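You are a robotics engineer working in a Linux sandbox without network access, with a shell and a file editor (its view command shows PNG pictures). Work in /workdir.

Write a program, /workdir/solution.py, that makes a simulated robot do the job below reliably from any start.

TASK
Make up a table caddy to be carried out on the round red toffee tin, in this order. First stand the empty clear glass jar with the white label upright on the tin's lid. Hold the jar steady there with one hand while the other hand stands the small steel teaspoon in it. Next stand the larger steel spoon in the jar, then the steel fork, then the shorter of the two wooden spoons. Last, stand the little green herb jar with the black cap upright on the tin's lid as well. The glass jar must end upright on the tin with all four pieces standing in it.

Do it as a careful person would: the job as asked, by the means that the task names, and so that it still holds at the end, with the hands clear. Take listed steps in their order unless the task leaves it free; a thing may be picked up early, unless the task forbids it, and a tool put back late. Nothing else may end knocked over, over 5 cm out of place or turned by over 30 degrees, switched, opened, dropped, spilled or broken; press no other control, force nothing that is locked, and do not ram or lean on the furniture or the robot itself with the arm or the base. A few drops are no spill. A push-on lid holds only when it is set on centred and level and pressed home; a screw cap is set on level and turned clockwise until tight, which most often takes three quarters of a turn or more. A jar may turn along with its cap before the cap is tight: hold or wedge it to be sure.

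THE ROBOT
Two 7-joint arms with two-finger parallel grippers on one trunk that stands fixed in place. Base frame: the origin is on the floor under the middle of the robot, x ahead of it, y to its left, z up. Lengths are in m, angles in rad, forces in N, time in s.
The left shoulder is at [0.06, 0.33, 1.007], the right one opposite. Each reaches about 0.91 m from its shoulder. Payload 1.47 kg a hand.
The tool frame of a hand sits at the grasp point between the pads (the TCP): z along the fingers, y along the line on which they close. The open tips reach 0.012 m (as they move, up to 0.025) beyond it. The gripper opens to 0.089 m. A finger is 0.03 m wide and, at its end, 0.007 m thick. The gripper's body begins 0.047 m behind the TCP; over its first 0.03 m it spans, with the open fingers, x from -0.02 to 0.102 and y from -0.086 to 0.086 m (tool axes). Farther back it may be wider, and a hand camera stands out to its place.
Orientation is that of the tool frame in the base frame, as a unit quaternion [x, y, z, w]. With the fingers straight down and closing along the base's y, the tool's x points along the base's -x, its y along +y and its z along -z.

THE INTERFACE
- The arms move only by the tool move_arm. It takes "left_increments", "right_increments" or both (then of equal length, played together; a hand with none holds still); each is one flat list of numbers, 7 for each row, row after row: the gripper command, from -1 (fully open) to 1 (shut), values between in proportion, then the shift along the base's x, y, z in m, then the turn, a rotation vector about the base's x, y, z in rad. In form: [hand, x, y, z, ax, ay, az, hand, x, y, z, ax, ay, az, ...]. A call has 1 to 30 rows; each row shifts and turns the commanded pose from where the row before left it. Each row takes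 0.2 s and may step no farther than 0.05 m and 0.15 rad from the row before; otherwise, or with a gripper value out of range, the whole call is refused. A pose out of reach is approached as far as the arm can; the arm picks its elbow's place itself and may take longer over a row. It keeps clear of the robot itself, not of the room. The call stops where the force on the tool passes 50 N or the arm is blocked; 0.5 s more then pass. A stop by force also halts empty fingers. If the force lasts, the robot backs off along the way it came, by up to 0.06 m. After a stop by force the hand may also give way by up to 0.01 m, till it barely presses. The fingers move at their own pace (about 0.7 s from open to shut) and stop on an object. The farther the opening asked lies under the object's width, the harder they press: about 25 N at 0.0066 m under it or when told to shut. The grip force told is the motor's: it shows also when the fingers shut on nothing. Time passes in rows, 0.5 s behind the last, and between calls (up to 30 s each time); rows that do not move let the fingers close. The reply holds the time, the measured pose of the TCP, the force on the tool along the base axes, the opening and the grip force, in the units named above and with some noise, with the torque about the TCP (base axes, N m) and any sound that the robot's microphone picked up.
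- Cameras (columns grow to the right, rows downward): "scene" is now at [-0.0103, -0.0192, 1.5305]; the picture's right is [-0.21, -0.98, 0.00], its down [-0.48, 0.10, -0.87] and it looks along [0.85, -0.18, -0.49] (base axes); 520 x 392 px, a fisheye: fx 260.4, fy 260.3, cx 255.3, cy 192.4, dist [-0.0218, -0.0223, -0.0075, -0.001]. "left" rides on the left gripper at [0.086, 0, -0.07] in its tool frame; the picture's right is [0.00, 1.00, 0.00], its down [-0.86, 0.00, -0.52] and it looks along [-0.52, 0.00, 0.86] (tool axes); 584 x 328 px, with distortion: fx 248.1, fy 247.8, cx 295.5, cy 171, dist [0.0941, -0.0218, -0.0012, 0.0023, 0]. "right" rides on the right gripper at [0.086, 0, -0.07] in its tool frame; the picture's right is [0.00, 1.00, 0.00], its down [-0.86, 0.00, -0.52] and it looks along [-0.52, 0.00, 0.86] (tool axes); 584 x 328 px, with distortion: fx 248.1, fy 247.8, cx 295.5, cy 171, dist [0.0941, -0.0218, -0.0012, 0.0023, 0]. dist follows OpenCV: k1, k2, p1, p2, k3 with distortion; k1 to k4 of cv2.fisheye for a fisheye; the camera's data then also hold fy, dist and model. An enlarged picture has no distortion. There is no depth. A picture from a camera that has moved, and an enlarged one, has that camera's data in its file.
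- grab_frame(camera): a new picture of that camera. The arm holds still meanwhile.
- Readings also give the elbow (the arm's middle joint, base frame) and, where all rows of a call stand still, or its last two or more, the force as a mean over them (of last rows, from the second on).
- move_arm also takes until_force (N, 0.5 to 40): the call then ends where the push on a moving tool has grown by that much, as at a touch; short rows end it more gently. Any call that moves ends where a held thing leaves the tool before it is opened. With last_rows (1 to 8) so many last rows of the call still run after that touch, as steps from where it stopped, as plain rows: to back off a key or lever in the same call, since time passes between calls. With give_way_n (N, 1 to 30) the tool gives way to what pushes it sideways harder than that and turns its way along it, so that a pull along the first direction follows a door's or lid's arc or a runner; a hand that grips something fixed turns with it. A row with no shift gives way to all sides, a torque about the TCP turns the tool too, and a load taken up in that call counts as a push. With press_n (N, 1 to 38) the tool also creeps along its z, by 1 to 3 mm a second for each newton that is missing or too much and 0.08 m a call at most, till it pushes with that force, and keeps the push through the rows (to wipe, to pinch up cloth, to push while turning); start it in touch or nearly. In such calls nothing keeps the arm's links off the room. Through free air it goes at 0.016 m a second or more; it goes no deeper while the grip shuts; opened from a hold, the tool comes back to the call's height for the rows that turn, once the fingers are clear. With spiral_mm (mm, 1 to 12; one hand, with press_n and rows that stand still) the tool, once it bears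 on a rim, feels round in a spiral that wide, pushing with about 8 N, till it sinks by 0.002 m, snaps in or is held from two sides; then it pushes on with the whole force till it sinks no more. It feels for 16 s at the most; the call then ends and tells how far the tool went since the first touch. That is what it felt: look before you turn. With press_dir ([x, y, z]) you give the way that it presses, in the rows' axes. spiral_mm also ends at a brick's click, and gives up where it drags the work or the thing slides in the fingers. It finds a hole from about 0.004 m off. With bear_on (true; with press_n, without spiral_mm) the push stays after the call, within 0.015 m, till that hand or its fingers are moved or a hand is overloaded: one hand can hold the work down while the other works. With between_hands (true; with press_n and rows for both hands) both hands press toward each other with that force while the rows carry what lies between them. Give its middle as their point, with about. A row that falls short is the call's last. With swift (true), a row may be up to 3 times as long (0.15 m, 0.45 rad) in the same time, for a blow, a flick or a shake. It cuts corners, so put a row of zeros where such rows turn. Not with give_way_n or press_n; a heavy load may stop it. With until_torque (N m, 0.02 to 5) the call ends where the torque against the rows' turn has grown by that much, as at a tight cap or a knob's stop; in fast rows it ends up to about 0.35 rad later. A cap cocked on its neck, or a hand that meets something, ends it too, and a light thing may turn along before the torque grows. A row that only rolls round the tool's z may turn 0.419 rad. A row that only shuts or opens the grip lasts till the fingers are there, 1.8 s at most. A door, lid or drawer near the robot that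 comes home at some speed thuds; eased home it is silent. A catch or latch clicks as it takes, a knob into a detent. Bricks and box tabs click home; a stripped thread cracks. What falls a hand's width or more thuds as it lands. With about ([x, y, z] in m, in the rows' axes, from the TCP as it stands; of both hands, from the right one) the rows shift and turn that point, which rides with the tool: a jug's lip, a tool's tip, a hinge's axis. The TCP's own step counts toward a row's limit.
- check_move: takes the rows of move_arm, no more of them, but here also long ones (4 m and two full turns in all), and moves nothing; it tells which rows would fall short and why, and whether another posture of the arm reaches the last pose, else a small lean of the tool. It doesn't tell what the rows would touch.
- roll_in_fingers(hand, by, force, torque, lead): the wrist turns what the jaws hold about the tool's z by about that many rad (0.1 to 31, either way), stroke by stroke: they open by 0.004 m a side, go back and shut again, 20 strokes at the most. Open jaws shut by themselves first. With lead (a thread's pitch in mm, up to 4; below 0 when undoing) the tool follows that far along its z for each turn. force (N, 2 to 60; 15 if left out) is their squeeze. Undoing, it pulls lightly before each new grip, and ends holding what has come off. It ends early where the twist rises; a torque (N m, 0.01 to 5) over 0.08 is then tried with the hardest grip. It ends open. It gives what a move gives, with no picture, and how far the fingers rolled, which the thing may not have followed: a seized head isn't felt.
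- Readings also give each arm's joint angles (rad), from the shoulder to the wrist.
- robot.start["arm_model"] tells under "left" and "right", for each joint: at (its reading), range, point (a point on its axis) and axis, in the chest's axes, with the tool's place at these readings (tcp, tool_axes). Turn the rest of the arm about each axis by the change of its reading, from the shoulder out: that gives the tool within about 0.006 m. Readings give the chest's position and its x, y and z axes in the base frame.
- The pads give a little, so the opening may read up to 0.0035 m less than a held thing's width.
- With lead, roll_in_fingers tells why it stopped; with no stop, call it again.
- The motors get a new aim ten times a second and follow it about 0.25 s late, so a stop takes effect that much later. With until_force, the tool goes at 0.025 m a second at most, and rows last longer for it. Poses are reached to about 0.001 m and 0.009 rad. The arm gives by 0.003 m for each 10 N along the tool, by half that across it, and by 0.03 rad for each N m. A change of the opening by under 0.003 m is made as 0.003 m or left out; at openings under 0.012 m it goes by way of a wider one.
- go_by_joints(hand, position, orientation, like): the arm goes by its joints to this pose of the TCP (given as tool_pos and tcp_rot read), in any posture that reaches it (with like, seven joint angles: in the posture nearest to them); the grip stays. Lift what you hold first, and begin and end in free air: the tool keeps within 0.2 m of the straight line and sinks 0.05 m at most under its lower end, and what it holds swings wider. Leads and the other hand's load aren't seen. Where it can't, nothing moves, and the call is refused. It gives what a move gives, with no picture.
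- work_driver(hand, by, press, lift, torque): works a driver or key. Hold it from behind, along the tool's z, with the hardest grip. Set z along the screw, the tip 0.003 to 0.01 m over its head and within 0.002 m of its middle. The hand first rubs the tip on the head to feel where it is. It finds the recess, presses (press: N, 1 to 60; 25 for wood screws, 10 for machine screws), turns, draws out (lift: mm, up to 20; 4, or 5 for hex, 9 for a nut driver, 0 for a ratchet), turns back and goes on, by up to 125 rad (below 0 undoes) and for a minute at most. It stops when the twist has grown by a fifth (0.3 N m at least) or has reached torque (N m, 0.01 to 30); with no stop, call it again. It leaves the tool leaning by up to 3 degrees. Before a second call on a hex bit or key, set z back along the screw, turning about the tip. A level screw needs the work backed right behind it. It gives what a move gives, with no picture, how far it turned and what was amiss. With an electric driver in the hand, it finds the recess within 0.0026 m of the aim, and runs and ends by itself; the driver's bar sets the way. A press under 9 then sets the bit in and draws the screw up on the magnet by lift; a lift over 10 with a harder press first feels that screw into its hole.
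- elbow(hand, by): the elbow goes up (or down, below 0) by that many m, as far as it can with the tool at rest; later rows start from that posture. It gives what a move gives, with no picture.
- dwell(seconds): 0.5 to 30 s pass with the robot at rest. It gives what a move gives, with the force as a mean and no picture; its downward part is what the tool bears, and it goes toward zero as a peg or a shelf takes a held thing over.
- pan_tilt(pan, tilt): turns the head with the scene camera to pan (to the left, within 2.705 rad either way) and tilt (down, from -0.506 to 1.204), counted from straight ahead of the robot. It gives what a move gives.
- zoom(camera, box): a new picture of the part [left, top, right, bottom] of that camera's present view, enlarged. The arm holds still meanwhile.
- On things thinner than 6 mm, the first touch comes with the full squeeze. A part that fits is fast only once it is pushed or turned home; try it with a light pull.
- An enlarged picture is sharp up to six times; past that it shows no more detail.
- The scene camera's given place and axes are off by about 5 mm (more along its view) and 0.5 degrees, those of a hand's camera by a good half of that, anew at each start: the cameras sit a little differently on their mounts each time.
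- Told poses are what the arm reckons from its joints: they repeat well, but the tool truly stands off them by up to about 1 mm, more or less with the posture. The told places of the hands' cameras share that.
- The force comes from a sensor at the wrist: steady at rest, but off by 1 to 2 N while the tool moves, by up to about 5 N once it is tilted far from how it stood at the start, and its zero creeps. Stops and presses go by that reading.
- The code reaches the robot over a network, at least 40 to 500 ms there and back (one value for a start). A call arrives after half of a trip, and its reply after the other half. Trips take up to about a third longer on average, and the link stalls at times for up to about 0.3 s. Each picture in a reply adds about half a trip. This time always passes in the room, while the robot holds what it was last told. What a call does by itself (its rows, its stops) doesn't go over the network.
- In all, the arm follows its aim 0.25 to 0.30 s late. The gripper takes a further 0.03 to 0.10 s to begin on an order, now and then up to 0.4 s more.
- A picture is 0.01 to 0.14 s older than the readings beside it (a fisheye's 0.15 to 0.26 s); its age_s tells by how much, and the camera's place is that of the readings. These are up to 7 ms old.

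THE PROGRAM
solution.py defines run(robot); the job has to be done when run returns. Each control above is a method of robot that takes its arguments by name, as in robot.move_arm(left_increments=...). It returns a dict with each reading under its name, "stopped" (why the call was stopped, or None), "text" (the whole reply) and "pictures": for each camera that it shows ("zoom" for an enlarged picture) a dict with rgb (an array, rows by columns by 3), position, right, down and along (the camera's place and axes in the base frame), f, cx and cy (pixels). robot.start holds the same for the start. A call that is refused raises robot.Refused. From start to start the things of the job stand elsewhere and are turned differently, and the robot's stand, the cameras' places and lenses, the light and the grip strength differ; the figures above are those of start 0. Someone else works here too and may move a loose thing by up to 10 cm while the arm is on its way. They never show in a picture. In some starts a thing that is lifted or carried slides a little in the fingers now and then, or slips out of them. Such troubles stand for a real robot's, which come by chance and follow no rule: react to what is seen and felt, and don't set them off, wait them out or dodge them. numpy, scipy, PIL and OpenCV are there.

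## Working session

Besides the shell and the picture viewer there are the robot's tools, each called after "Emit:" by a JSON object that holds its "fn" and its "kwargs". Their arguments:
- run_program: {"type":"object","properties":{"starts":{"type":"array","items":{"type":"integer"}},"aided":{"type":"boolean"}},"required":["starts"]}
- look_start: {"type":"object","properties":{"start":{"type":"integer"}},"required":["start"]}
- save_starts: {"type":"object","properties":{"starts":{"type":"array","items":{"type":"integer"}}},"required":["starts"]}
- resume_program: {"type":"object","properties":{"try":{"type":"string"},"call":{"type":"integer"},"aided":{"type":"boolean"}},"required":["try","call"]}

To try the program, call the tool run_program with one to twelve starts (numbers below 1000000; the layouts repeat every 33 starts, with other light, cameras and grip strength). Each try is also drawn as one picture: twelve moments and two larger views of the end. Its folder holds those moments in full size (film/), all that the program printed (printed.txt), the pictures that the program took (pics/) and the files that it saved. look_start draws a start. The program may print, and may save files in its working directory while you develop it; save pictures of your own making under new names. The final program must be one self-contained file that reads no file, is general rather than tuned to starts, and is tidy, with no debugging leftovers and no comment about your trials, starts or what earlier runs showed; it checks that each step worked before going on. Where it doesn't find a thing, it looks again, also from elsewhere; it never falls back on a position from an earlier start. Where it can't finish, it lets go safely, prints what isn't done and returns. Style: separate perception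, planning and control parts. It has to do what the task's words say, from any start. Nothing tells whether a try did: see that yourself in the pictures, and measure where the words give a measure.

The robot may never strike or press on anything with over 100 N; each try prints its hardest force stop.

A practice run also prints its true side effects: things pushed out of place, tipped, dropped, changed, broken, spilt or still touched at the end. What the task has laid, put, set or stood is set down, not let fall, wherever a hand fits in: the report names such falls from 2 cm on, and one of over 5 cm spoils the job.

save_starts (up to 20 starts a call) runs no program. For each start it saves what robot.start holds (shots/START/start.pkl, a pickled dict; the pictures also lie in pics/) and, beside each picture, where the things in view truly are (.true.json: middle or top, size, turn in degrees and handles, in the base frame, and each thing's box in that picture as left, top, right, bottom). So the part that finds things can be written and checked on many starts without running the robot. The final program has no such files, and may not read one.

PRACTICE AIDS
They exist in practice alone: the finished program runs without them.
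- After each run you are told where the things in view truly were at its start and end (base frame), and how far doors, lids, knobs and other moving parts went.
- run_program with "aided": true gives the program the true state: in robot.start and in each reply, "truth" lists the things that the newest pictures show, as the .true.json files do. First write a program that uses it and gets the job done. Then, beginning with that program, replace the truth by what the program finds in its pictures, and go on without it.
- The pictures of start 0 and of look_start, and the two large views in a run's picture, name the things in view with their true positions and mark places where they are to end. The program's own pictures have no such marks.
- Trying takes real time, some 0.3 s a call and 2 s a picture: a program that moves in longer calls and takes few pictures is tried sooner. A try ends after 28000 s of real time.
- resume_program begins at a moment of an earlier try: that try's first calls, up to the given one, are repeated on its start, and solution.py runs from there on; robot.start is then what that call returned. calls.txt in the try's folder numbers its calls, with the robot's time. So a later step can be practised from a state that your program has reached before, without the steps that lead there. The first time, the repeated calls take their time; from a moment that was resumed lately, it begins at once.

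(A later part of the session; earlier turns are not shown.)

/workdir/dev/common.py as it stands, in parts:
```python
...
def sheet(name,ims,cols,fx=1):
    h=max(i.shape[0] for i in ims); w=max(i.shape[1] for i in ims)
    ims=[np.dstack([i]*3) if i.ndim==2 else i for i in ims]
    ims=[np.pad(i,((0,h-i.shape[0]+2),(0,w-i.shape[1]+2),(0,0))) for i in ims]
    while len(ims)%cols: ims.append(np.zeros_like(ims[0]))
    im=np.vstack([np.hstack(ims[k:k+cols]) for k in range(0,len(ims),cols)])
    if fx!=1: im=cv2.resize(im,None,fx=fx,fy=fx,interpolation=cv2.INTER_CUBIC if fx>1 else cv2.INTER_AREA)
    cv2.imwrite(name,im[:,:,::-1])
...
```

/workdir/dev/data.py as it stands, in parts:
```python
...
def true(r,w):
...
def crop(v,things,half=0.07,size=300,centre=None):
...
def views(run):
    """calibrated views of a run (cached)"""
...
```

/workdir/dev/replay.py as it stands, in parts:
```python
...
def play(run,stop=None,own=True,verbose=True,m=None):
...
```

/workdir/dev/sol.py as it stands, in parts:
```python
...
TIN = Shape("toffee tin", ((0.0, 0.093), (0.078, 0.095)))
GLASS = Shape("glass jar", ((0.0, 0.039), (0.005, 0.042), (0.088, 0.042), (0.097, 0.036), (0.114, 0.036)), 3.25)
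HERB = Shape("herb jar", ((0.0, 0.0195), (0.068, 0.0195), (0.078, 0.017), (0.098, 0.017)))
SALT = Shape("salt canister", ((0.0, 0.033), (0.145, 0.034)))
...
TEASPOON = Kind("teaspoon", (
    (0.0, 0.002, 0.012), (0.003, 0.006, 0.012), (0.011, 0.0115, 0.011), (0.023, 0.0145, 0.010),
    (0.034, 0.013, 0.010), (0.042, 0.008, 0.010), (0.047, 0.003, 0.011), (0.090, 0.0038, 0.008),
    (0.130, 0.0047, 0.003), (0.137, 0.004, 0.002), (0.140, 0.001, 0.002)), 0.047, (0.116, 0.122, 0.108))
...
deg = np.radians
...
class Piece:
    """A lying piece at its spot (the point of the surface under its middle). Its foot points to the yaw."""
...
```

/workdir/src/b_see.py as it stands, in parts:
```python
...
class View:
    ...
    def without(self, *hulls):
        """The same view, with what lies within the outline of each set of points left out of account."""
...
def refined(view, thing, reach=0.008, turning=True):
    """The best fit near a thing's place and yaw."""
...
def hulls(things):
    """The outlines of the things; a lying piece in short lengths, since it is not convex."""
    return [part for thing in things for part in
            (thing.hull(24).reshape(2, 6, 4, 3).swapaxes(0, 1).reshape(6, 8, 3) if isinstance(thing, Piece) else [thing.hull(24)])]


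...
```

Emit:
{"fn": "run_program", "kwargs": {"starts": [13,11,19,72], "aided": true}}

```text
start 13: the program ran to its end; ended at 523 s after 243 calls; force stops 0; side effects: none; picture: runs/015_start13/film.png
truly, at the start (base frame, m): glass jar middle [0.709, -0.115, 0.967], turned -2.0 degrees; tin of toffees middle [0.48, 0.02, 0.949], turned -90.0 degrees; teaspoon middle [0.53, -0.13, 0.917], turned 0.0 degrees; glass jar top [0.709, -0.115, 0.914], turned -2.0 degrees; spoon middle [0.455, 0.24, 0.919], turned -90.0 degrees; fork middle [0.52, 0.25, 0.921], turned -90.0 degrees; short wooden spoon middle [0.39, 0.25, 0.916], turned 0.0 degrees; spice jar middle [0.387, -0.116, 0.959], turned -63.0 degrees; salt lid middle [0.678, -0.012, 1.048], turned -142.0 degrees; blender plug middle [0.612, 0.157, 0.927], turned -58.0 degrees; salt canister middle [0.678, -0.012, 0.981], turned -142.0 degrees
truly, at the end (base frame, m): glass jar middle [0.51, 0.042, 1.045], turned -6.0 degrees; tin of toffees middle [0.48, 0.02, 0.949], turned -90.0 degrees; teaspoon middle [0.522, 0.038, 1.054], turned -111.0 degrees; glass jar top [0.51, 0.042, 0.992], turned -6.0 degrees; spoon middle [0.515, 0.019, 1.077], turned 146.0 degrees; fork middle [0.513, 0.029, 1.077], turned 112.0 degrees; short wooden spoon middle [0.526, 0.024, 1.106], turned 27.0 degrees; spice jar middle [0.456, -0.029, 1.037], turned -70.0 degrees; scouring sponge middle [0.58, 0.41, 0.924]; front right ring knob middle [0.364, -0.424, 0.812], turned to 0.0 degrees (shut 0.0, open 180.0); front left ring knob middle [0.364, -0.352, 0.812], turned to 0.0 degrees (shut 0.0, open 180.0); rear left ring knob middle [0.364, -0.496, 0.812], turned to 0.0 degrees (shut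 0.0, open 180.0); rear right ring knob middle [0.364, -0.568, 0.812], turned to 0.0 degrees (shut 0.0, open 180.0); apricot middle [0.643, 0.416, 0.949], turned -90.0 degrees; tomato middle [0.654, 0.374, 0.954], turned 110.0 degrees; tomato middle [0.67, 0.457, 0.955], turned 160.0 degrees
truly, parts that move: front right ring knob turns from 0 (shut) to 180 (open) degrees: 0 at the start, 0 to 0 on the way, 0 at the end; front left ring knob turns from 0 (shut) to 180 (open) degrees: 0 at the start, 0 to 0 on the way, 0 at the end; rear left ring knob turns from 0 (shut) to 180 (open) degrees: 0 at the start, 0 to 0 on the way, 0 at the end; rear right ring knob turns from 0 (shut) to 180 (open) degrees: 0 at the start, 0 to 0 on the way, 0 at the end; utensil drawer slides from 0 (shut) to 370 (open) mm: 0 at the start, 0 to 0 on the way, 0 at the end; oven heat knob turns from 0 (shut) to 220 (open) degrees: 0 at the start, 0 to 0 on the way, 0 at the end; blender button slides from 0 (shut) to 2 (open) mm: -0 at the start, -0 to -0 on the way, -0 at the end
Setback: the glass jar is not where it was seen.
Setback: the glass jar is not where it was seen.
Setback: the glass jar is not where it was seen.
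Setback: the glass jar is not where it was seen.
Setback: the right hand was stopped or fell short.
The caddy is made up.

start 11: the program ran to its end; ended at 884 s after 348 calls; force stops 0; side effects: fork on the floor; picture: runs/015_start11/film.png
truly, at the start (base frame, m): glass jar middle [0.694, -0.234, 0.967], turned 119.0 degrees; tin of toffees middle [0.507, -0.106, 0.949], turned -179.0 degrees; teaspoon middle [0.53, -0.23, 0.917], turned 0.0 degrees; glass jar top [0.694, -0.234, 0.914], turned 119.0 degrees; spoon middle [0.455, 0.14, 0.919], turned -90.0 degrees; fork middle [0.52, 0.15, 0.921], turned -90.0 degrees; short wooden spoon middle [0.39, 0.15, 0.916], turned 0.0 degrees; spice jar middle [0.383, -0.249, 0.959], turned 101.0 degrees; blender plug middle [0.612, 0.057, 0.927], turned -58.0 degrees; scouring sponge middle [0.58, 0.31, 0.924]; salt lid middle [0.678, -0.112, 1.048], turned -142.0 degrees; tomato middle [0.654, 0.274, 0.954], turned 110.0 degrees; lime middle [0.696, 0.212, 0.96], turned -89.0 degrees; apricot middle [0.643, 0.316, 0.949], turned -90.0 degrees; courgette middle [0.731, 0.132, 0.95], turned -90.0 degrees; salt canister middle [0.678, -0.112, 0.981], turned -142.0 degrees
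truly, at the end (base frame, m): glass jar middle [0.539, -0.135, 1.045], turned 113.0 degrees; tin of toffees middle [0.507, -0.106, 0.949], turned -179.0 degrees; teaspoon middle [0.551, -0.131, 1.059], turned -129.0 degrees; glass jar top [0.539, -0.135, 0.992], turned 113.0 degrees; spoon middle [0.544, -0.147, 1.073], turned 128.0 degrees; fork middle [0.256, -0.179, 0.002], turned 15.0 degrees; short wooden spoon middle [0.57, 0.007, 0.915], turned 65.0 degrees; spice jar middle [0.383, -0.249, 0.959], turned 101.0 degrees; front left ring knob middle [0.364, -0.452, 0.812], turned to 0.0 degrees (shut 0.0, open 180.0); scouring sponge middle [0.58, 0.31, 0.924]; front right ring knob middle [0.364, -0.524, 0.812], turned to 0.0 degrees (shut 0.0, open 180.0); rear left ring knob middle [0.364, -0.596, 0.812], turned to 0.0 degrees (shut 0.0, open 180.0); apricot middle [0.643, 0.316, 0.949], turned -90.0 degrees; tomato middle [0.67, 0.357, 0.955], turned 160.0 degrees; tomato middle [0.654, 0.274, 0.954], turned 110.0 degrees; rear right ring knob middle [0.364, -0.668, 0.812], turned to 0.0 degrees (shut 0.0, open 180.0)
truly, parts that move: cutlery drawer slides from 0 (shut) to 370 (open) mm: 0 at the start, 0 to 0 on the way, 0 at the end; front left ring knob turns from 0 (shut) to 180 (open) degrees: 0 at the start, 0 to 0 on the way, 0 at the end; front right ring knob turns from 0 (shut) to 180 (open) degrees: 0 at the start, 0 to 0 on the way, 0 at the end; rear left ring knob turns from 0 (shut) to 180 (open) degrees: 0 at the start, 0 to 0 on the way, 0 at the end; rear right ring knob turns from 0 (shut) to 180 (open) degrees: 0 at the start, 0 to 0 on the way, 0 at the end; utensil drawer slides from 0 (shut) to 370 (open) mm: 0 at the start, 0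 to 0 on the way, 0 at the end; blender button slides from 0 (shut) to 2 (open) mm: -0 at the start, -0 to -0 on the way, -0 at the end
Setback: there is no way to the teaspoon.
Setback: there is no way to the teaspoon.
Setback: the left hand lost its load.
Setback: the fingers did not close on the fork.
Setback: the left hand lost its load.
Setback: the short wooden spoon is not to be seen.
Setback: there is no way to the short wooden spoon.
Setback: there is no way to the short wooden spoon.
Setback: there is no way to the short wooden spoon.
Setback: there is no way to the short wooden spoon.
Setback: there is no way to the short wooden spoon.
Setback: there is no way to the short wooden spoon.
Setback: there is no way to the short wooden spoon.
Setback: there is no way to the short wooden spoon.
Setback: there is no way to the short wooden spoon.
Not in place: short wooden spoon, herb jar.

start 19: the program ran to its end; ended at 460 s after 193 calls; force stops 0; side effects: none; picture: runs/015_start19/film.png
truly, at the start (base frame, m): glass jar middle [0.757, -0.174, 0.967], turned 107.0 degrees; tin of toffees middle [0.53, -0.03, 0.949], turned -90.0 degrees; teaspoon middle [0.58, -0.18, 0.917], turned 0.0 degrees; glass jar top [0.757, -0.174, 0.914], turned 107.0 degrees; spoon middle [0.505, 0.19, 0.919], turned -90.0 degrees; fork middle [0.57, 0.2, 0.921], turned -90.0 degrees; short wooden spoon middle [0.44, 0.2, 0.916], turned 0.0 degrees; spice jar middle [0.437, -0.173, 0.959], turned 51.0 degrees
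truly, at the end (base frame, m): glass jar middle [0.54, -0.006, 1.045], turned 102.0 degrees; tin of toffees middle [0.53, -0.03, 0.949], turned -90.0 degrees; teaspoon middle [0.552, -0.007, 1.055], turned -98.0 degrees; glass jar top [0.54, -0.006, 0.992], turned 102.0 degrees; spoon middle [0.561, -0.019, 1.077], turned 99.0 degrees; fork middle [0.541, -0.023, 1.078], turned 126.0 degrees; short wooden spoon middle [0.552, -0.025, 1.103], turned 33.0 degrees; spice jar middle [0.437, -0.173, 0.959], turned 51.0 degrees; front left ring knob middle [0.414, -0.402, 0.812], turned to 0.0 degrees (shut 0.0, open 180.0); front right ring knob middle [0.414, -0.474, 0.812], turned to 0.0 degrees (shut 0.0, open 180.0); rear left ring knob middle [0.414, -0.546, 0.812], turned to 0.0 degrees (shut 0.0, open 180.0); scouring sponge middle [0.63, 0.36, 0.924]; rear right ring knob middle [0.414, -0.618, 0.812], turned to 0.0 degrees (shut 0.0, open 180.0); apricot middle [0.693, 0.366, 0.949], turned -90.0 degrees; tomato middle [0.704, 0.324, 0.954], turned 110.0 degrees; tomato middle [0.72, 0.407, 0.955], turned 160.0 degrees
truly, parts that move: front left ring knob turns from 0 (shut) to 180 (open) degrees: 0 at the start, 0 to 0 on the way, 0 at the end; front right ring knob turns from 0 (shut) to 180 (open) degrees: 0 at the start, 0 to 0 on the way, 0 at the end; rear left ring knob turns from 0 (shut) to 180 (open) degrees: 0 at the start, 0 to 0 on the way, 0 at the end; rear right ring knob turns from 0 (shut) to 180 (open) degrees: 0 at the start, 0 to 0 on the way, 0 at the end; utensil drawer slides from 0 (shut) to 370 (open) mm: 0 at the start, 0 to 0 on the way, 0 at the end; blender button slides from 0 (shut) to 2 (open) mm: -0 at the start, -0 to -0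 on the way, -0 at the end
Setback: the right hand lost its load.
Not in place: glass jar, herb jar.

start 72: the program ran to its end; ended at 461 s after 173 calls; force stops 0; side effects: none; picture: runs/015_start72/film.png
truly, at the start (base frame, m): glass jar middle [0.666, -0.227, 0.967], turned -159.0 degrees; tin of toffees middle [0.48, -0.08, 0.949], turned -90.0 degrees; teaspoon middle [0.53, -0.23, 0.917], turned 0.0 degrees; glass jar top [0.666, -0.227, 0.914], turned -159.0 degrees; spoon middle [0.455, 0.14, 0.919], turned -90.0 degrees; fork middle [0.52, 0.15, 0.921], turned -90.0 degrees; short wooden spoon middle [0.39, 0.15, 0.916], turned 0.0 degrees; spice jar middle [0.403, -0.254, 0.959], turned -164.0 degrees; salt lid middle [0.678, -0.112, 1.048], turned -142.0 degrees; blender plug middle [0.612, 0.057, 0.927], turned -58.0 degrees
truly, at the end (base frame, m): glass jar middle [0.495, -0.055, 1.045], turned -159.0 degrees; tin of toffees middle [0.48, -0.08, 0.949], turned -90.0 degrees; teaspoon middle [0.568, -0.244, 0.917], turned 0.0 degrees; glass jar top [0.495, -0.055, 0.992], turned -159.0 degrees; spoon middle [0.455, 0.14, 0.919], turned -90.0 degrees; fork middle [0.52, 0.15, 0.921], turned -90.0 degrees; short wooden spoon middle [0.39, 0.15, 0.916], turned 0.0 degrees; spice jar middle [0.403, -0.254, 0.959], turned -164.0 degrees; front left ring knob middle [0.364, -0.452, 0.812], turned to 0.0 degrees (shut 0.0, open 180.0); scouring sponge middle [0.58, 0.31, 0.924]; front right ring knob middle [0.364, -0.524, 0.812], turned to 0.0 degrees (shut 0.0, open 180.0); rear left ring knob middle [0.364, -0.596, 0.812], turned to 0.0 degrees (shut 0.0, open 180.0); apricot middle [0.643, 0.316, 0.949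], turned -90.0 degrees; tomato middle [0.67, 0.358, 0.955], turned 160.0 degrees; tomato middle [0.654, 0.274, 0.954], turned 110.0 degrees; rear right ring knob middle [0.364, -0.668, 0.812], turned to 0.0 degrees (shut 0.0, open 180.0)
truly, parts that move: cutlery drawer slides from 0 (shut) to 370 (open) mm: 0 at the start, 0 to 0 on the way, 0 at the end; front left ring knob turns from 0 (shut) to 180 (open) degrees: 0 at the start, 0 to 0 on the way, 0 at the end; front right ring knob turns from 0 (shut) to 180 (open) degrees: 0 at the start, 0 to 0 on the way, 0 at the end; rear left ring knob turns from 0 (shut) to 180 (open) degrees: 0 at the start, 0 to 0 on the way, 0 at the end; rear right ring knob turns from 0 (shut) to 180 (open) degrees: 0 at the start, 0 to 0 on the way, 0 at the end; utensil drawer slides from 0 (shut) to 370 (open) mm: 0 at the start, 0 to 0 on the way, 0 at the end
Setback: the glass jar is not where it was seen.
Setback: the glass jar is not where it was seen.
Setback: the glass jar is not where it was seen.
Setback: the glass jar is not where it was seen.
Setback: the glass jar is not where it was seen.
Setback: the glass jar is not where it was seen.
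Setback: the glass jar is not where it was seen.
Setback: the glass jar is not where it was seen.
Setback: the glass jar is not where it was seen.
Not in place: teaspoon, spoon, fork, short wooden spoon, herb jar.
```

```bash
cd /workdir/dev; python3 lg.py 015_start11 20 260 teaspoon fork | grep -v "close_up<survey\|set_openi<go_over\|go_by_\|set_openi<hover" | cut -c1-150 | awk 'NR<=150'
```

```text
20 move_a park<go_over t64 L(0.330 0.421 1.150|  -0 17) g88.8 F[0, 0, 0]
21 move_a go<go_over t68 R(0.651 -0.237 1.166|  -0 31) g88.8 F[0, 1, -1]
22 zoom zoom<hand_view [teasp [0.53, -0.23, 0.917] 0] [fork [0.52, 0.15, 0.921] -90]
23 move_a go<stand_jar t72 R(0.684 -0.238 1.114|  28 50) g88.8 F[0, 1, -1]
24 move_a go<stand_jar t74 R(0.683 -0.239 1.056|  28 50) g88.8 F[1, 1, 0]
25 zoom zoom<hand_view [teasp [0.53, -0.23, 0.917] 0] [fork [0.52, 0.15, 0.921] -90]
26 move_a go<creep t78 R(0.683 -0.238 0.987|  28 50) g88.8 F[0, 1, 0]
27 move_a set_openi<take t80 R(0.683 -0.238 0.987|  28 50) g83.7 F[0, 1, 0]
28 move_a go<stand_jar t83 R(0.598 -0.227 1.105|  28 50) g83.7 F[0, 2, -2]
29 move_a go<stand_jar t86 R(0.508 -0.082 1.105|  12 50) g83.7 F[0, 2, -3]
30 zoom zoom<close_up [teasp [0.53, -0.23, 0.917] 0] [fork [0.52, 0.15, 0.921] -90]
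31 zoom zoom<hand_view [teasp [0.53, -0.23, 0.917] 0] [fork [0.52, 0.15, 0.921] -90]
32 move_a feel<stand_jar t91 R(0.508 -0.083 1.065|  12 50) g83.7 F[0, 1, -1] STOP stopped in row 3 (right hand
33 move_a set_openi<let_go t92 R(0.508 -0.083 1.065|  12 50) g88.8 F[1, 1, 0]
34 move_a park<clear_han t94 R(0.507 -0.083 1.147|  12 51) g88.8 F[1, 1, -1]
35 move_a park<clear_han t97 R(0.330 -0.420 1.150|   0 17) g88.8 F[0, 0, 0]
36 zoom zoom<close_up [teasp [0.53, -0.23, 0.917] 0] [fork [0.52, 0.15, 0.921] -90]
37 zoom zoom<close_up [teasp [0.53, -0.23, 0.917] 0] [fork [0.52, 0.15, 0.921] -90]
38 zoom zoom<close_up [teasp [0.53, -0.23, 0.917] 0] [fork [0.52, 0.15, 0.921] -90]
39 move_a go<go_over t104 L(0.546 0.006 1.165|   0 31) g88.8 F[0, 0, 0]
40 zoom zoom<hand_view [teasp [0.53, -0.23, 0.917] 0] [fork [0.52, 0.15, 0.921] -90]
41 move_a park<stand_pie t112 L(0.329 0.420 1.151|   0 17) g88.8 F[0, 0, 1]
43 move_a go<hover_ove t117 R(0.592 -0.192 1.115| -12 -0) g29.7 F[0, 0, 0]
44 move_a go<creep t122 R(0.591 -0.192 1.023| -12  0) g29.7 F[0, 0, 0]
45 zoom zoom<hand_view [teasp [0.53, -0.23, 0.917] 0] [fork [0.52, 0.15, 0.921] -90]
46 move_a set_openi<slide_int t124 R(0.591 -0.192 1.023| -11  0) g0.0 F[0, 0, -1]
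47 move_a feel<slide_int t129 R(0.583 -0.199 0.956|  -5 -0) g0.0 F[1, -1, 1] STOP stopped in row 6 (right hand
48 move_a slide_int<stand_pie t132 R(0.678 -0.193 0.935|  -5 -0) g0.0 F[-1, -1, 2]
49 move_a park<clear_han t135 R(0.676 -0.192 1.095|  -5 -0) g0.0 F[0, 0, -1]
50 move_a park<clear_han t138 R(0.400 -0.341 1.179|  -5  0) g0.0 F[0, 0, -1]
52 zoom zoom<close_up [teasp [0.53, -0.23, 0.917] 0] [fork [0.52, 0.15, 0.921] -90]
53 zoom zoom<close_up [teasp [0.53, -0.23, 0.917] 0] [fork [0.52, 0.15, 0.921] -90]
54 zoom zoom<close_up [teasp [0.53, -0.23, 0.917] 0] [fork [0.52, 0.15, 0.921] -90]
56 move_a go<go_over t148 R(0.642 -0.173 1.166|  -0 31) g88.8 F[0, 1, -1]
57 zoom zoom<hand_view [teasp [0.53, -0.23, 0.917] 0] [fork [0.52, 0.15, 0.921] -90]
58 move_a park<stand_pie t156 R(0.329 -0.420 1.149|   0 17) g88.8 F[0, 0, 0]
59 zoom zoom<close_up [teasp [0.53, -0.23, 0.917] 0] [fork [0.52, 0.15, 0.921] -90]
60 zoom zoom<close_up [teasp [0.53, -0.23, 0.917] 0] [fork [0.52, 0.15, 0.921] -90]
61 zoom zoom<close_up [teasp [0.53, -0.23, 0.917] 0] [fork [0.52, 0.15, 0.921] -90]
62 move_a go<go_over t161 R(0.490 -0.228 1.166|  -0 31) g88.8 F[0, 0, -1]
63 zoom zoom<hand_view [teasp [0.53, -0.23, 0.917] 0] [fork [0.52, 0.15, 0.921] -90]
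64 move_a park<stand_pie t168 R(0.330 -0.420 1.149|  -0 17) g88.8 F[0, 0, 0]
66 move_a go<hover_ove t174 R(0.582 -0.199 1.116| -59  0) g29.7 F[0, 0, 0]
67 move_a go<creep t180 R(0.583 -0.199 1.022| -59  0) g29.7 F[0, 0, 0]
68 zoom zoom<hand_view [teasp [0.53, -0.23, 0.917] 0] [fork [0.52, 0.15, 0.921] -90]
69 move_a set_openi<slide_int t182 R(0.583 -0.199 1.023| -59  0) g0.0 F[0, 0, 0]
70 move_a feel<slide_int t187 R(0.582 -0.198 0.935| -53 -0) g0.0 F[0, 0, 0] STOP stopped in row 6 (right hand
71 move_a slide_int<stand_pie t190 R(0.676 -0.198 0.935| -53 -0) g0.0 F[-2, 0, 4]
72 move_a park<clear_han t193 R(0.677 -0.196 1.097| -53 -0) g0.0 F[0, 0, 0]
73 move_a park<clear_han t196 R(0.399 -0.341 1.179| -53 -0) g0.0 F[0, 0, -1]
75 zoom zoom<close_up [teasp [0.53, -0.23, 0.917] 0] [fork [0.52, 0.15, 0.921] -90]
76 zoom zoom<close_up [teasp [0.53, -0.23, 0.917] 0] [fork [0.52, 0.15, 0.921] -90]
77 zoom zoom<close_up [teasp [0.53, -0.23, 0.917] 0] [fork [0.52, 0.15, 0.921] -90]
79 move_a go<go_over t207 R(0.642 -0.177 1.166|  -0 31) g88.8 F[0, 1, -1]
80 zoom zoom<hand_view [teasp [0.53, -0.23, 0.917] 0] [fork [0.52, 0.15, 0.921] -90]
81 move_a park<stand_pie t214 R(0.329 -0.420 1.149|   0 18) g88.8 F[1, 0, -1]
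82 zoom zoom<close_up [teasp [0.53, -0.23, 0.917] 0] [fork [0.52, 0.15, 0.921] -90]
83 zoom zoom<close_up [teasp [0.53, -0.23, 0.917] 0] [fork [0.52, 0.15, 0.921] -90]
84 zoom zoom<close_up [teasp [0.53, -0.23, 0.917] 0] [fork [0.52, 0.15, 0.921] -90]
85 move_a go<go_over t220 R(0.489 -0.230 1.165|  -0 31) g88.8 F[0, 1, 0]
86 zoom zoom<hand_view [teasp [0.53, -0.23, 0.917] 0] [fork [0.52, 0.15, 0.921] -90]
87 move_a park<stand_pie t227 R(0.330 -0.419 1.150|   0 17) g88.8 F[0, 0, 0]
89 move_a go<hover_ove t233 R(0.583 -0.201 1.115| -59 -0) g29.7 F[0, 0, 0]
90 move_a go<creep t238 R(0.582 -0.200 1.023| -59  0) g29.7 F[0, 0, 0]
91 zoom zoom<hand_view [teasp [0.53, -0.23, 0.917] 0] [fork [0.52, 0.15, 0.921] -90]
92 move_a set_openi<slide_int t240 R(0.582 -0.200 1.023| -59  0) g0.0 F[0, 0, 0]
93 move_a feel<slide_int t245 R(0.582 -0.199 0.935| -56  0) g0.0 F[0, 0, 0] STOP stopped in row 6 (right hand
94 move_a slide_int<stand_pie t248 R(0.676 -0.199 0.935| -56  0) g0.0 F[-2, 0, 3]
95 move_a park<clear_han t251 R(0.677 -0.197 1.099| -56  0) g0.0 F[0, 0, -1]
96 move_a park<clear_han t255 R(0.400 -0.339 1.180| -56 -0) g0.0 F[0, 0, 0]
98 zoom zoom<close_up [teasp [0.53, -0.23, 0.917] 0] [fork [0.52, 0.15, 0.921] -90]
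99 zoom zoom<close_up [teasp [0.53, -0.23, 0.917] 0] [fork [0.52, 0.15, 0.921] -90]
100 zoom zoom<close_up [teasp [0.53, -0.23, 0.917] 0] [fork [0.52, 0.15, 0.921] -90]
102 move_a go<go_over t266 R(0.644 -0.178 1.167|  -0 31) g88.8 F[0, 1, -1]
103 zoom zoom<hand_view [teasp [0.53, -0.23, 0.917] 0] [fork [0.52, 0.15, 0.921] -90]
104 move_a park<stand_pie t274 R(0.329 -0.419 1.151|   0 17) g88.8 F[1, 0, -1]
106 move_a go<hover_ove t280 R(0.534 -0.231 1.115| -91  0) g29.7 F[0, 1, 0]
107 move_a go<creep t285 R(0.534 -0.232 1.022| -91 -0) g29.7 F[0, 0, 0]
108 zoom zoom<hand_view [teasp [0.53, -0.23, 0.917] 0] [fork [0.52, 0.15, 0.921] -90]
109 move_a set_openi<slide_int t287 R(0.534 -0.232 1.023| -91 -0) g0.0 F[0, 0, -1]
110 move_a feel<slide_int t292 R(0.536 -0.227 0.947| -90  0) g0.0 F[0, 0, 1] STOP stopped in row 6 (right hand
111 move_a slide_int<stand_pie t295 R(0.603 -0.267 0.947| -90 -0) g0.0 F[-3, 2, 4]
112 move_a park<clear_han t298 R(0.605 -0.271 1.113| -90  0) g0.0 F[0, 0, -1]
113 move_a park<clear_han t302 R(0.330 -0.419 1.149|   0 17) g0.0 F[0, 0, 0]
114 zoom zoom<close_up [teasp [0.596, -0.268, 0.917] 2] [fork [0.52, 0.15, 0.921] -90]
115 zoom zoom<close_up [teasp [0.596, -0.268, 0.917] 2] [fork [0.52, 0.15, 0.921] -90]
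116 zoom zoom<close_up [teasp [0.596, -0.268, 0.917] 2] [fork [0.52, 0.15, 0.921] -90]
118 move_a go<go_over t310 R(0.558 -0.269 1.166|   0 31) g88.8 F[0, 1, -1]
119 zoom zoom<hand_view [teasp [0.596, -0.268, 0.917] 2] [fork [0.52, 0.15, 0.921] -90]
120 move_a park<stand_pie t316 R(0.331 -0.419 1.151|  -0 17) g88.8 F[0, 0, -1]
121 move_a go<go_over t322 L(0.477 -0.081 1.198|   0 31) g88.8 F[0, 1, 1]
122 zoom zoom<hand_view [teasp [0.596, -0.268, 0.917] 2] [fork [0.52, 0.15, 0.921] -90]
123 move_a park<steady_gl t327 L(0.331 0.419 1.149|   0 17) g88.8 F[0, 0, 0]
124 move_a go<steady_gl t332 L(0.511 0.001 1.035| -80 85) g88.8 F[-1, 0, 1]
125 zoom zoom<hand_view [teasp [0.596, -0.268, 0.917] 2] [fork [0.52, 0.15, 0.921] -90]
126 move_a go<creep t337 L(0.522 -0.068 1.036| -80 85) g88.8 F[0, -1, 1]
127 move_a set_openi<take t339 L(0.522 -0.068 1.036| -80 85) g84.0 F[0, 0, 0]
129 move_a go<hover_ove t348 R(0.547 -0.270 1.116| 180  8) g29.7 F[0, 0, -1]
130 move_a go<creep t353 R(0.550 -0.268 1.023| 180  8) g29.7 F[0, 0, 0]
131 zoom zoom<hand_view [teasp [0.596, -0.268, 0.917] 2] [fork [0.52, 0.15, 0.921] -90]
132 move_a feel<pick_up_p t358 R(0.556 -0.268 0.937| 180  8) g29.7 F[0, 0, 0] STOP stopped in row 6 (right hand
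133 move_a set_openi<take t360 R(0.556 -0.268 0.938| 180  9) g8.1 F[-1, 1, 2]
134 move_a go<pick_up_p t363 R(0.555 -0.269 1.114| 180  9) g3.1 F[0, 0, -1]
135 move_a go<measure_h t367 R(0.492 -0.172 1.256| 104 81) g3.1 F[0, 2, 0]
136 zoom zoom<close_up [teasp [0.493, -0.167, 1.213] -57] [fork [0.52, 0.15, 0.921] -90]
137 move_a go<measure_h t370 R(0.524 -0.063 1.256|  62 81) g3.1 F[1, 3, -1]
138 zoom zoom<close_up [teasp [0.527, -0.06, 1.213] -99] [fork [0.52, 0.15, 0.921] -90]
139 move_a go<lower_int t372 R(0.527 -0.060 1.232|  62 81) g3.1 F[0, 2, 0]
140 move_a feel<lower_int t378 R(0.522 -0.072 1.119|  62 81) g3.1 F[0, 1, -1] STOP stopped in row 8 (right hand
141 move_a set_openi<let_go t380 R(0.522 -0.071 1.121|  62 81) g20.7 F[0, 2, 1]
142 move_a park<clear_han t382 R(0.498 -0.116 1.138|  62 81) g20.7 F[0, 2, 0]
143 move_a park<clear_han t386 R(0.329 -0.420 1.151|   0 17) g20.7 F[1, 0, -1]
145 move_a set_openi<let_go t390 L(0.522 -0.068 1.036| -80 85) g88.8 F[0, -1, 1]
146 move_a park<clear_han t392 L(0.506 0.020 1.035| -80 85) g88.8 F[0, -1, 1]
147 move_a park<clear_han t394 L(0.507 0.021 1.115| -80 85) g88.8 F[0, -1, 1]
148 move_a park<clear_han t399 L(0.330 0.420 1.151|   0 17) g88.8 F[0, 0, 0]
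149 zoom zoom<close_up [teasp [0.532, -0.071, 1.058] -110] [fork [0.52, 0.15, 0.921] -90]
150 zoom zoom<close_up [teasp [0.532, -0.071, 1.058] -110] [fork [0.52, 0.15, 0.921] -90]
151 zoom zoom<close_up [teasp [0.532, -0.071, 1.058] -110] [fork [0.52, 0.15, 0.921] -90]
153 move_a go<go_over t406 R(0.486 -0.074 1.166|  -0 31) g88.8 F[1, 1, 0]
154 zoom zoom<hand_view [teasp [0.532, -0.071, 1.058] -110] [fork [0.52, 0.15, 0.921] -90]
155 move_a park<go_over t413 R(0.330 -0.421 1.148|   0 17) g88.8 F[0, 0, -2]
156 move_a go<go_over t416 L(0.423 0.143 1.165|   0 31) g88.8 F[0, 0, 0]
157 zoom zoom<hand_view [teasp [0.532, -0.071, 1.058] -110] [fork [0.52, 0.15, 0.921] -90]
159 move_a go<hover_ove t426 L(0.461 0.186 1.115|  91 -0) g29.7 F[0, 0, 0]
160 move_a go<creep t430 L(0.460 0.186 1.022|  91 -0) g29.7 F[0, 0, 1]
161 zoom zoom<hand_view [teasp [0.532, -0.071, 1.058] -110] [fork [0.52, 0.15, 0.921] -90]
162 move_a feel<pick_up_p t436 L(0.454 0.187 0.935|  90  0) g29.7 F[0, 0, 1] STOP stopped in row 6 (left hand)
163 move_a set_openi<take t438 L(0.454 0.187 0.935|  90 -0) g11.5 F[0, 0, 1]
164 move_a go<pick_up_p t441 L(0.453 0.186 1.114|  90  0) g11.5 F[0, 0, 0]
165 move_a go<measure_h t448 L(0.495 0.009 1.274| -97 74) g11.5 F[0, -1, 0]
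166 move_a go<measure_h t449 L(0.497 0.004 1.278|-104 77) g11.5 F[0, -1, 0]
167 zoom zoom<close_up [teasp [0.532, -0.071, 1.058] -110] [fork [0.52, 0.15, 0.921] -90]
168 move_a go<measure_h t452 L(0.532 -0.102 1.279| -62 77) g11.5 F[-1, 0, 1]
169 zoom zoom<close_up [teasp [0.532, -0.071, 1.058] -110] [fork [0.52, 0.15, 0.921] -90]
170 move_a go<lower_int t454 L(0.530 -0.104 1.270| -62 74) g11.5 F[-1, 0, 0]
171 move_a feel<lower_int t461 L(0.523 -0.091 1.131| -62 74) g11.5 F[-1, 0, 0] STOP stopped in row 10 (left hand
172 move_a set_openi<let_go t462 L(0.523 -0.089 1.131| -62 74) g29.7 F[-1, 0, 1]
173 move_a park<clear_han t464 L(0.500 -0.047 1.150| -62 74) g29.7 F[-1, 0, 0]
174 move_a park<clear_han t469 L(0.329 0.420 1.149|   1 17) g29.7 F[0, 0, 0]
175 zoom zoom<close_up [teasp [0.538, -0.081, 1.059] -138] [fork [0.52, 0.15, 0.921] -90]
176 zoom zoom<close_up [teasp [0.538, -0.081, 1.059] -138] [fork [0.52, 0.15, 0.921] -90]
177 zoom zoom<close_up [teasp [0.538, -0.081, 1.059] -138] [fork [0.52, 0.15, 0.921] -90]
178 move_a go<go_over t474 R(0.485 -0.083 1.206|  -0 31) g88.8 F[1, 1, -1]
179 zoom zoom<hand_view [teasp [0.538, -0.081, 1.059] -138] [fork [0.52, 0.15, 0.921] -90]
180 move_a park<go_over t481 R(0.330 -0.420 1.149|   0 17) g88.8 F[0, 0, 0]
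182 move_a go<go_over t486 L(0.487 0.153 1.165|   0 31) g88.8 F[0, 1, 1]
183 zoom zoom<hand_view [teasp [0.538, -0.081, 1.059] -138] [fork [0.52, 0.15, 0.921] -90]
185 move_a go<hover_ove t495 L(0.527 0.194 1.115|  89  0) g29.7 F[0, 0, 0]
186 move_a go<creep t500 L(0.525 0.194 1.023|  89 -0) g29.7 F[0, 0, 0]
```

```bash
cd /workdir/dev; python3 lg.py 015_start11 186 300 "glass jar" fork "short wooden spoon" | grep -v "set_openi<go_over\|go_by_\|set_openi<hover" | awk '/close_up/{if(p)next;p=1;print;next}{p=0;print}' | cut -c1-170
```

```text
186 move_a go<creep t500 L(0.525 0.194 1.023|  89 -0) g29.7 F[0, 0, 0]
187 zoom zoom<hand_view [glass [0.524, -0.082, 1.045] 108] [fork [0.52, 0.15, 0.921] -90] [short [0.39, 0.15, 0.916] 0]
188 move_a feel<pick_up_p t506 L(0.519 0.193 0.935|  89  0) g29.7 F[0, 1, 1] STOP stopped in row 6 (left hand)
189 move_a set_openi<take t507 L(0.519 0.193 0.935|  89  0) g10.4 F[0, 0, 0]
190 move_a go<pick_up_p t509 L(0.519 0.194 1.042|  89  0) g0.0 F[0, 1, 0] STOP stopped in row 7 (left hand)
191 move_a park<clear_han t511 L(0.519 0.195 1.115|  89  0) g0.0 F[0, 0, 0]
192 move_a park<clear_han t516 L(0.330 0.420 1.150|   0 17) g0.0 F[-1, 1, 1]
194 zoom zoom<close_up [glass [0.524, -0.082, 1.045] 108] [fork [0.516, 0.166, 0.921] -92] [short [0.39, 0.15, 0.916] 0]
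197 move_a go<go_over t523 R(0.483 -0.083 1.206|  -0 31) g88.8 F[0, 1, -1]
198 zoom zoom<hand_view [glass [0.524, -0.082, 1.045] 108] [fork [0.516, 0.166, 0.921] -92] [short [0.39, 0.15, 0.916] 0]
199 move_a park<go_over t530 R(0.329 -0.420 1.150|   0 17) g88.8 F[0, 1, -1]
201 move_a go<go_over t534 L(0.481 0.152 1.165|   0 31) g88.8 F[0, 1, 0]
202 zoom zoom<hand_view [glass [0.524, -0.082, 1.045] 108] [fork [0.516, 0.166, 0.921] -92] [short [0.39, 0.15, 0.916] 0]
204 move_a go<hover_ove t544 L(0.523 0.210 1.116|  88 -0) g29.7 F[0, 0, 0]
205 move_a go<creep t548 L(0.524 0.210 1.023|  88  0) g29.7 F[0, 0, 0]
206 zoom zoom<hand_view [glass [0.524, -0.082, 1.045] 108] [fork [0.516, 0.166, 0.921] -92] [short [0.39, 0.15, 0.916] 0]
207 move_a feel<pick_up_p t554 L(0.516 0.210 0.944|  88 -0) g30.0 F[-1, 0, 1] STOP stopped in row 6 (left hand)
208 move_a set_openi<take t555 L(0.516 0.209 0.946|  88  0) g0.0 F[0, 0, 3]
209 move_a set_openi<take t557 L(0.515 0.209 0.944|  88  0) g30.0 F[0, 0, 0]
210 move_a park<clear_han t560 L(0.517 0.210 1.115|  88 -0) g30.0 F[0, 0, 0]
211 move_a park<clear_han t564 L(0.329 0.420 1.150|  -0 17) g30.0 F[-1, 1, 0]
212 zoom zoom<close_up [glass [0.524, -0.082, 1.045] 108] [fork [0.517, 0.233, 0.921] -89] [short [0.39, 0.15, 0.916] 0]
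215 move_a go<go_over t570 R(0.484 -0.084 1.207|   0 32) g88.8 F[1, 1, -1]
216 zoom zoom<hand_view [glass [0.524, -0.082, 1.045] 108] [fork [0.517, 0.233, 0.921] -89] [short [0.39, 0.15, 0.916] 0]
217 move_a park<go_over t577 R(0.331 -0.420 1.149|  -0 17) g88.8 F[0, 0, -1]
219 move_a go<go_over t581 L(0.478 0.168 1.165|   0 31) g88.8 F[0, 1, 1]
220 zoom zoom<hand_view [glass [0.524, -0.082, 1.045] 108] [fork [0.517, 0.233, 0.921] -89] [short [0.39, 0.15, 0.916] 0]
222 move_a go<hover_ove t590 L(0.520 0.272 1.115|  91  9) g29.7 F[0, 0, 0]
223 move_a go<creep t595 L(0.521 0.272 1.023|  91  9) g29.7 F[0, 0, 0]
224 zoom zoom<hand_view [glass [0.524, -0.082, 1.045] 108] [fork [0.517, 0.233, 0.921] -89] [short [0.39, 0.15, 0.916] 0]
225 move_a feel<pick_up_p t601 L(0.515 0.273 0.937|  90  9) g29.7 F[0, 0, 1] STOP stopped in row 6 (left hand)
226 move_a set_openi<take t602 L(0.515 0.272 0.937|  90  9) g10.1 F[0, 1, 1]
227 move_a go<pick_up_p t605 L(0.514 0.273 1.114|  90  9) g10.1 F[0, 0, 0]
228 move_a go<measure_h t612 L(0.495 0.002 1.269| -98 78) g0.0 F[0, -1, 1] STOP stopped in row 30 (left hand ['heard: thud']
229 move_a park<clear_han t617 L(0.330 0.421 1.150|   0 17) g0.0 F[0, 0, 1] ['heard: thud, thud, thud']
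230 zoom zoom<close_up [glass [0.524, -0.082, 1.045] 108] [fork [0.256, -0.179, 0.002] 15] [short [0.406, 0.15, 0.916] -8]
233 move_a go<go_over t624 R(0.482 -0.084 1.206|  -0 31) g88.8 F[0, 1, -1]
234 zoom zoom<hand_view [glass [0.524, -0.082, 1.045] 108] [fork [0.256, -0.179, 0.002] 15] [short [0.406, 0.15, 0.916] -8]
235 move_a park<go_over t632 R(0.331 -0.419 1.150|  -0 17) g88.8 F[0, 0, -1]
237 move_a go<go_over t636 L(0.477 0.236 1.165|  -0 31) g88.8 F[-1, 1, 1]
238 zoom zoom<hand_view [glass [0.524, -0.082, 1.045] 108] [fork [0.256, -0.179, 0.002] 15] [short [0.406, 0.15, 0.916] -8]
240 move_a go<hover_ove t645 L(0.425 0.243 1.115|  82  0) g29.7 F[0, 0, 0]
241 move_a go<creep t650 L(0.426 0.242 1.023|  82 -0) g29.7 F[0, 0, 0]
242 zoom zoom<hand_view [glass [0.524, -0.082, 1.045] 108] [fork [0.256, -0.179, 0.002] 15] [short [0.406, 0.15, 0.916] -8]
243 move_a feel<pick_up_p t655 L(0.420 0.243 0.935|  84 -0) g29.7 F[0, 0, 1] STOP stopped in row 6 (left hand)
244 move_a set_openi<take t657 L(0.420 0.243 0.935|  84  0) g9.2 F[-1, 0, 0]
245 move_a go<pick_up_p t660 L(0.419 0.244 1.115|  84 -0) g9.2 F[0, 0, 0]
246 move_a go<measure_h t667 L(0.496 -0.004 1.309|-104 79) g9.2 F[0, -1, 0]
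247 zoom zoom<close_up [glass [0.524, -0.082, 1.045] 108] [fork [0.256, -0.179, 0.002] 15] [short [0.496, -0.006, 1.213] 164]
248 move_a go<measure_h t670 L(0.534 -0.108 1.309| -62 78) g9.2 F[-1, 0, 1]
249 zoom zoom<close_up [glass [0.538, -0.132, 1.045] 113] [fork [0.256, -0.179, 0.002] 15] [short [0.535, -0.109, 1.212] -153]
250 move_a go<lower_int t672 L(0.535 -0.119 1.332| -62 72) g9.2 F[-1, 0, 0]
251 move_a feel<lower_int t678 L(0.528 -0.104 1.204| -62 73) g9.2 F[-1, 0, 1] STOP stopped in row 9 (left hand)
252 move_a set_openi<let_go t680 L(0.528 -0.104 1.204| -62 73) g26.9 F[-1, 0, 1]
253 move_a park<clear_han t682 L(0.504 -0.060 1.224| -62 73) g26.9 F[0, 0, 1]
254 move_a park<clear_han t687 L(0.330 0.420 1.151|   0 17) g26.9 F[0, 0, 0]
255 zoom zoom<close_up [glass [0.539, -0.135, 1.045] 113] [fork [0.256, -0.179, 0.002] 15] [short [0.524, -0.097, 1.108] -153]
258 move_a go<go_over t694 R(0.483 -0.085 1.206|  -0 31) g88.8 F[0, 1, -1]
259 zoom zoom<hand_view [glass [0.539, -0.135, 1.045] 113] [fork [0.256, -0.179, 0.002] 15] [short [0.524, -0.097, 1.108] -153]
260 move_a go<go_over t700 R(0.622 -0.149 1.185|   0 31) g88.8 F[1, 0, -1] ['heard: thud']
261 zoom zoom<hand_view [glass [0.539, -0.135, 1.045] 113] [fork [0.256, -0.179, 0.002] 15] [short [0.57, 0.007, 0.915] 65]
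262 move_a go<go_over t702 R(0.483 -0.160 1.265|   0 31) g88.8 F[1, 1, -1]
263 zoom zoom<hand_view [glass [0.539, -0.135, 1.045] 113] [fork [0.256, -0.179, 0.002] 15] [short [0.57, 0.007, 0.915] 65]
264 move_a park<go_over t706 R(0.330 -0.419 1.151|  -0 17) g88.8 F[0, 1, 0]
266 move_a go<go_over t710 L(0.463 0.219 1.165|   0 31) g88.5 F[0, 1, 0]
267 zoom zoom<hand_view [glass [0.539, -0.135, 1.045] 113] [fork [0.256, -0.179, 0.002] 15] [short [0.57, 0.007, 0.915] 65]
268 move_a go<go_over t715 L(0.350 0.147 1.165|  -0 32) g88.5 F[0, 0, 1]
269 zoom zoom<hand_view [glass [0.539, -0.135, 1.045] 113] [fork [0.256, -0.179, 0.002] 15] [short [0.57, 0.007, 0.915] 65]
270 move_a park<go_over t720 L(0.330 0.420 1.150|  -0 17) g88.5 F[-1, 0, 0]
271 move_a go<go_over t725 R(0.623 -0.151 1.205|  -0 31) g88.8 F[0, 1, -1]
272 zoom zoom<hand_view [glass [0.539, -0.135, 1.045] 113] [fork [0.256, -0.179, 0.002] 15] [short [0.57, 0.007, 0.915] 65]
273 move_a go<go_over t728 R(0.483 -0.159 1.206|  -0 31) g88.8 F[0, 1, -1]
274 zoom zoom<hand_view [glass [0.539, -0.135, 1.045] 113] [fork [0.256, -0.179, 0.002] 15] [short [0.57, 0.007, 0.915] 65]
275 move_a park<go_over t732 R(0.329 -0.420 1.150|   0 18) g88.8 F[0, 1, -1]
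276 move_a go<go_over t734 L(0.463 0.220 1.166|   1 31) g88.5 F[-1, 1, 1]
277 zoom zoom<hand_view [glass [0.539, -0.135, 1.045] 113] [fork [0.256, -0.179, 0.002] 15] [short [0.57, 0.007, 0.915] 65]
278 move_a park<go_over t741 L(0.330 0.420 1.150|  -1 17) g88.5 F[-1, 0, 0]
279 move_a go<go_over t744 R(0.642 -0.341 1.166|   0 31) g88.8 F[1, 1, -1]
280 zoom zoom<hand_view [glass [0.539, -0.135, 1.045] 113] [fork [0.256, -0.179, 0.002] 15] [short [0.57, 0.007, 0.915] 65]
281 move_a go<go_over t748 R(0.445 -0.379 1.166|   0 31) g88.8 F[1, 1, -1]
282 zoom zoom<hand_view [glass [0.539, -0.135, 1.045] 113] [fork [0.256, -0.179, 0.002] 15] [short [0.57, 0.007, 0.915] 65]
283 move_a go<go_over t752 R(0.383 -0.121 1.165|   0 31) g88.8 F[1, 1, -1]
284 zoom zoom<hand_view [glass [0.539, -0.135, 1.045] 113] [fork [0.256, -0.179, 0.002] 15] [short [0.57, 0.007, 0.915] 65]
285 move_a park<go_over t756 R(0.329 -0.420 1.150|  -0 17) g88.8 F[0, 0, -1]
286 move_a go<go_over t759 L(0.463 0.020 1.166|   0 31) g88.5 F[0, 1, 0]
287 zoom zoom<hand_view [glass [0.539, -0.135, 1.045] 113] [fork [0.256, -0.179, 0.002] 15] [short [0.57, 0.007, 0.915] 65]
288 move_a go<go_over t763 L(0.443 0.361 1.165|  -0 31) g88.5 F[-1, 0, 0]
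289 zoom zoom<hand_view [glass [0.539, -0.135, 1.045] 113] [fork [0.256, -0.179, 0.002] 15] [short [0.57, 0.007, 0.915] 65]
290 move_a park<clear_han t770 L(0.330 0.420 1.150|  -0 17) g88.5 F[0, 0, 0]
291 zoom zoom<close_up [glass [0.539, -0.135, 1.045] 113] [fork [0.256, -0.179, 0.002] 15] [short [0.57, 0.007, 0.915] 65]
294 move_a go<go_over t775 L(0.351 0.146 1.165|   0 31) g88.5 F[-1, 1, 0]
295 zoom zoom<hand_view [glass [0.539, -0.135, 1.045] 113] [fork [0.256, -0.179, 0.002] 15] [short [0.57, 0.007, 0.915] 65]
296 move_a park<planned t780 L(0.329 0.421 1.151|   0 17) g88.5 F[-1, 0, 0]
297 zoom zoom<close_up [glass [0.539, -0.135, 1.045] 113] [fork [0.256, -0.179, 0.002] 15] [short [0.57, 0.007, 0.915] 65]
```

```bash
cd /workdir/dev; cat > t4.py <<'EOF'
from replay import *
m,C,r=play('015_start11',64)
EOF
python3 t4.py | grep -v "toffee\|salt\|herb"; cat > t6.py <<'EOF'
from data import *
V={r['n']:(r,v) for r,v in views('015_start11')}
ims=[]
for n in (11,17,57,63,68):
    r,v=V[n]; t=true(r,TEASPOON); ims.append(crop(v,[t],0.13,400))
r,v=V[40]; ims.append(crop(v,[t],0.13,400,centre=np.array([0.585,0.006,0.91])))
sheet('/tmp/a.png',ims,3)
EOF
python3 t6.py
```

```text
   n 19 search glass jar(0.689 -0.236 0.91|26) 7.1
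   n 19 search glass jar(0.507 -0.136 0.99|34) 3.0
   n 19 search teaspoon(0.464 0.130 0.91|272) 21.6
   n 19 search spoon(0.460 0.143 0.91|269) 31.9
   n 19 search fork(0.524 0.153 0.91|269) 26.0
   n 19 search short wooden spoon(0.387 0.147 0.91|89) 13.3
   n 19 search teaspoon(0.583 0.006 0.91|81) 7.7
   n 40 search teaspoon(0.596 -0.171 0.91|258) 11.0
   n 40 search None -inf
   n 57 search teaspoon(0.527 -0.228 0.91|0) 9.8
   n 57 search None -inf
Setback: there is no way to the teaspoon.
   n 63 search teaspoon(0.588 -0.179 0.91|256) 7.4
   n 63 search None -inf
end 65 Traceback (most recent call last):
  File "/workdir/dev/t6.py", line 5, in <module>
    r,v=V[n]; t=true(r,TEASPOON); ims.append(crop(v,[t],0.13,400))
        ~^^^
KeyError: 17
```

View /tmp/a.png

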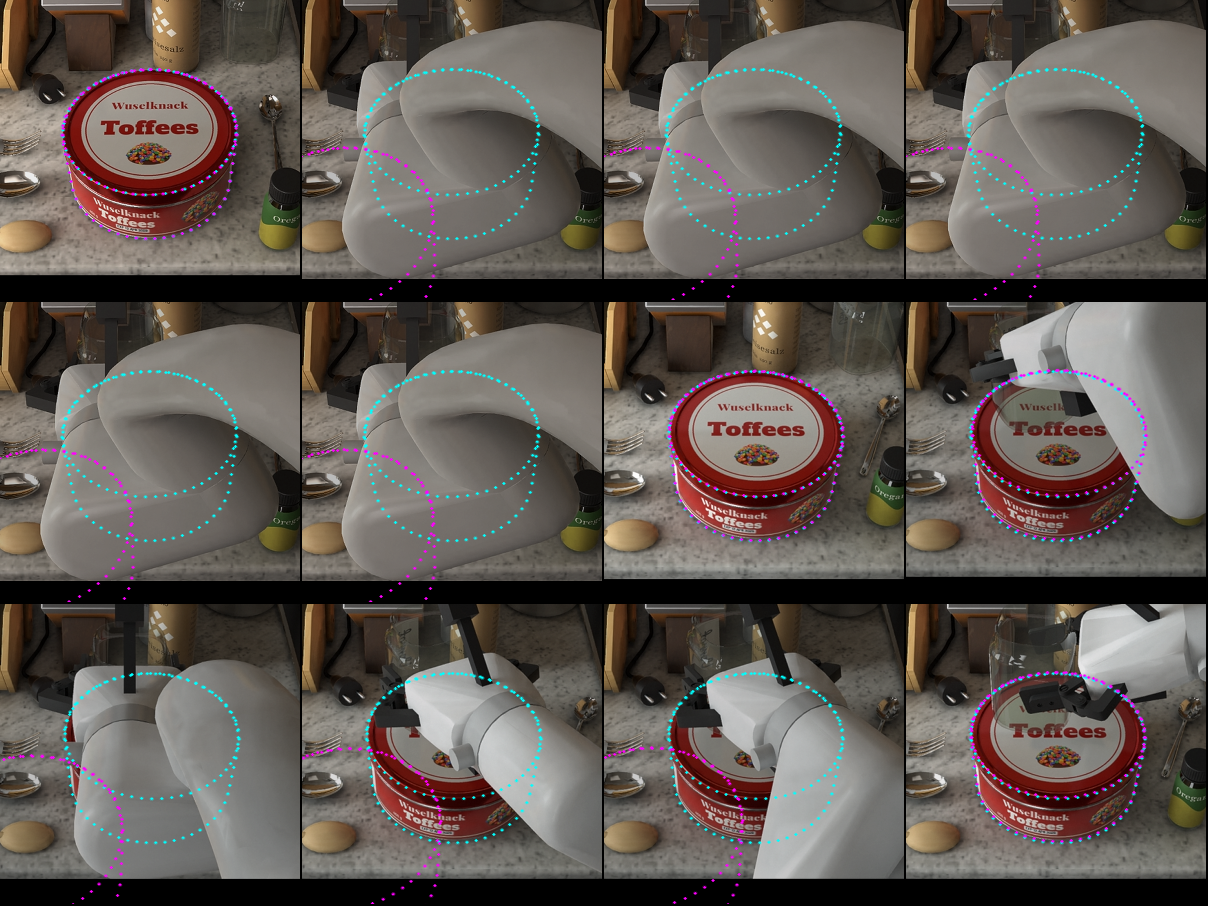

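```bash
cd /workdir/dev; cat > t6.py <<'EOF'
from data import *
V={r['n']:(r,v) for r,v in views('015_start11')}
print([(n,V[n][0]['cam']) for n in V if n<64])
ims=[]
F=Piece(TEASPOON,np.array([0.588,-0.179,0.91]),deg(256))
for n in (52,16,57,63,68):
    r,v=V[n if n in V else n-1]; t=true(r,TEASPOON); ims.append(crop(v,[t,F],0.13,400))
    vs=v.without(*hulls(true(r,w) for w in (TIN,SALT,HERB,GLASS))); print(n,refined(vs,t).rating,refined(vs,F).rating)
r,v=V[40]; ims.append(crop(v,[Piece(TEASPOON,np.array([0.583,0.006,0.91]),deg(81))],0.13,400))
sheet('/tmp/a.png',ims,3)
EOF
python3 t6.py
```

```text
[(5, 'scene'), (6, 'scene'), (8, 'right'), (10, 'scene'), (11, 'scene'), (12, 'scene'), (14, 'right'), (16, 'right'), (19, 'left'), (22, 'right'), (25, 'right'), (30, 'scene'), (31, 'right'), (36, 'scene'), (37, 'scene'), (38, 'scene'), (40, 'left'), (45, 'right'), (52, 'scene'), (53, 'scene'), (54, 'scene'), (57, 'right'), (59, 'scene'), (60, 'scene'), (61, 'scene'), (63, 'right')]
52 0.2914712578058243 3.211491893976927
16 10.117518723011017 4.975611865520477
57 9.467303916811943 3.265360727906227
63 9.964002162218094 4.31877800822258
68 9.51745030283928 2.182386837899685
```

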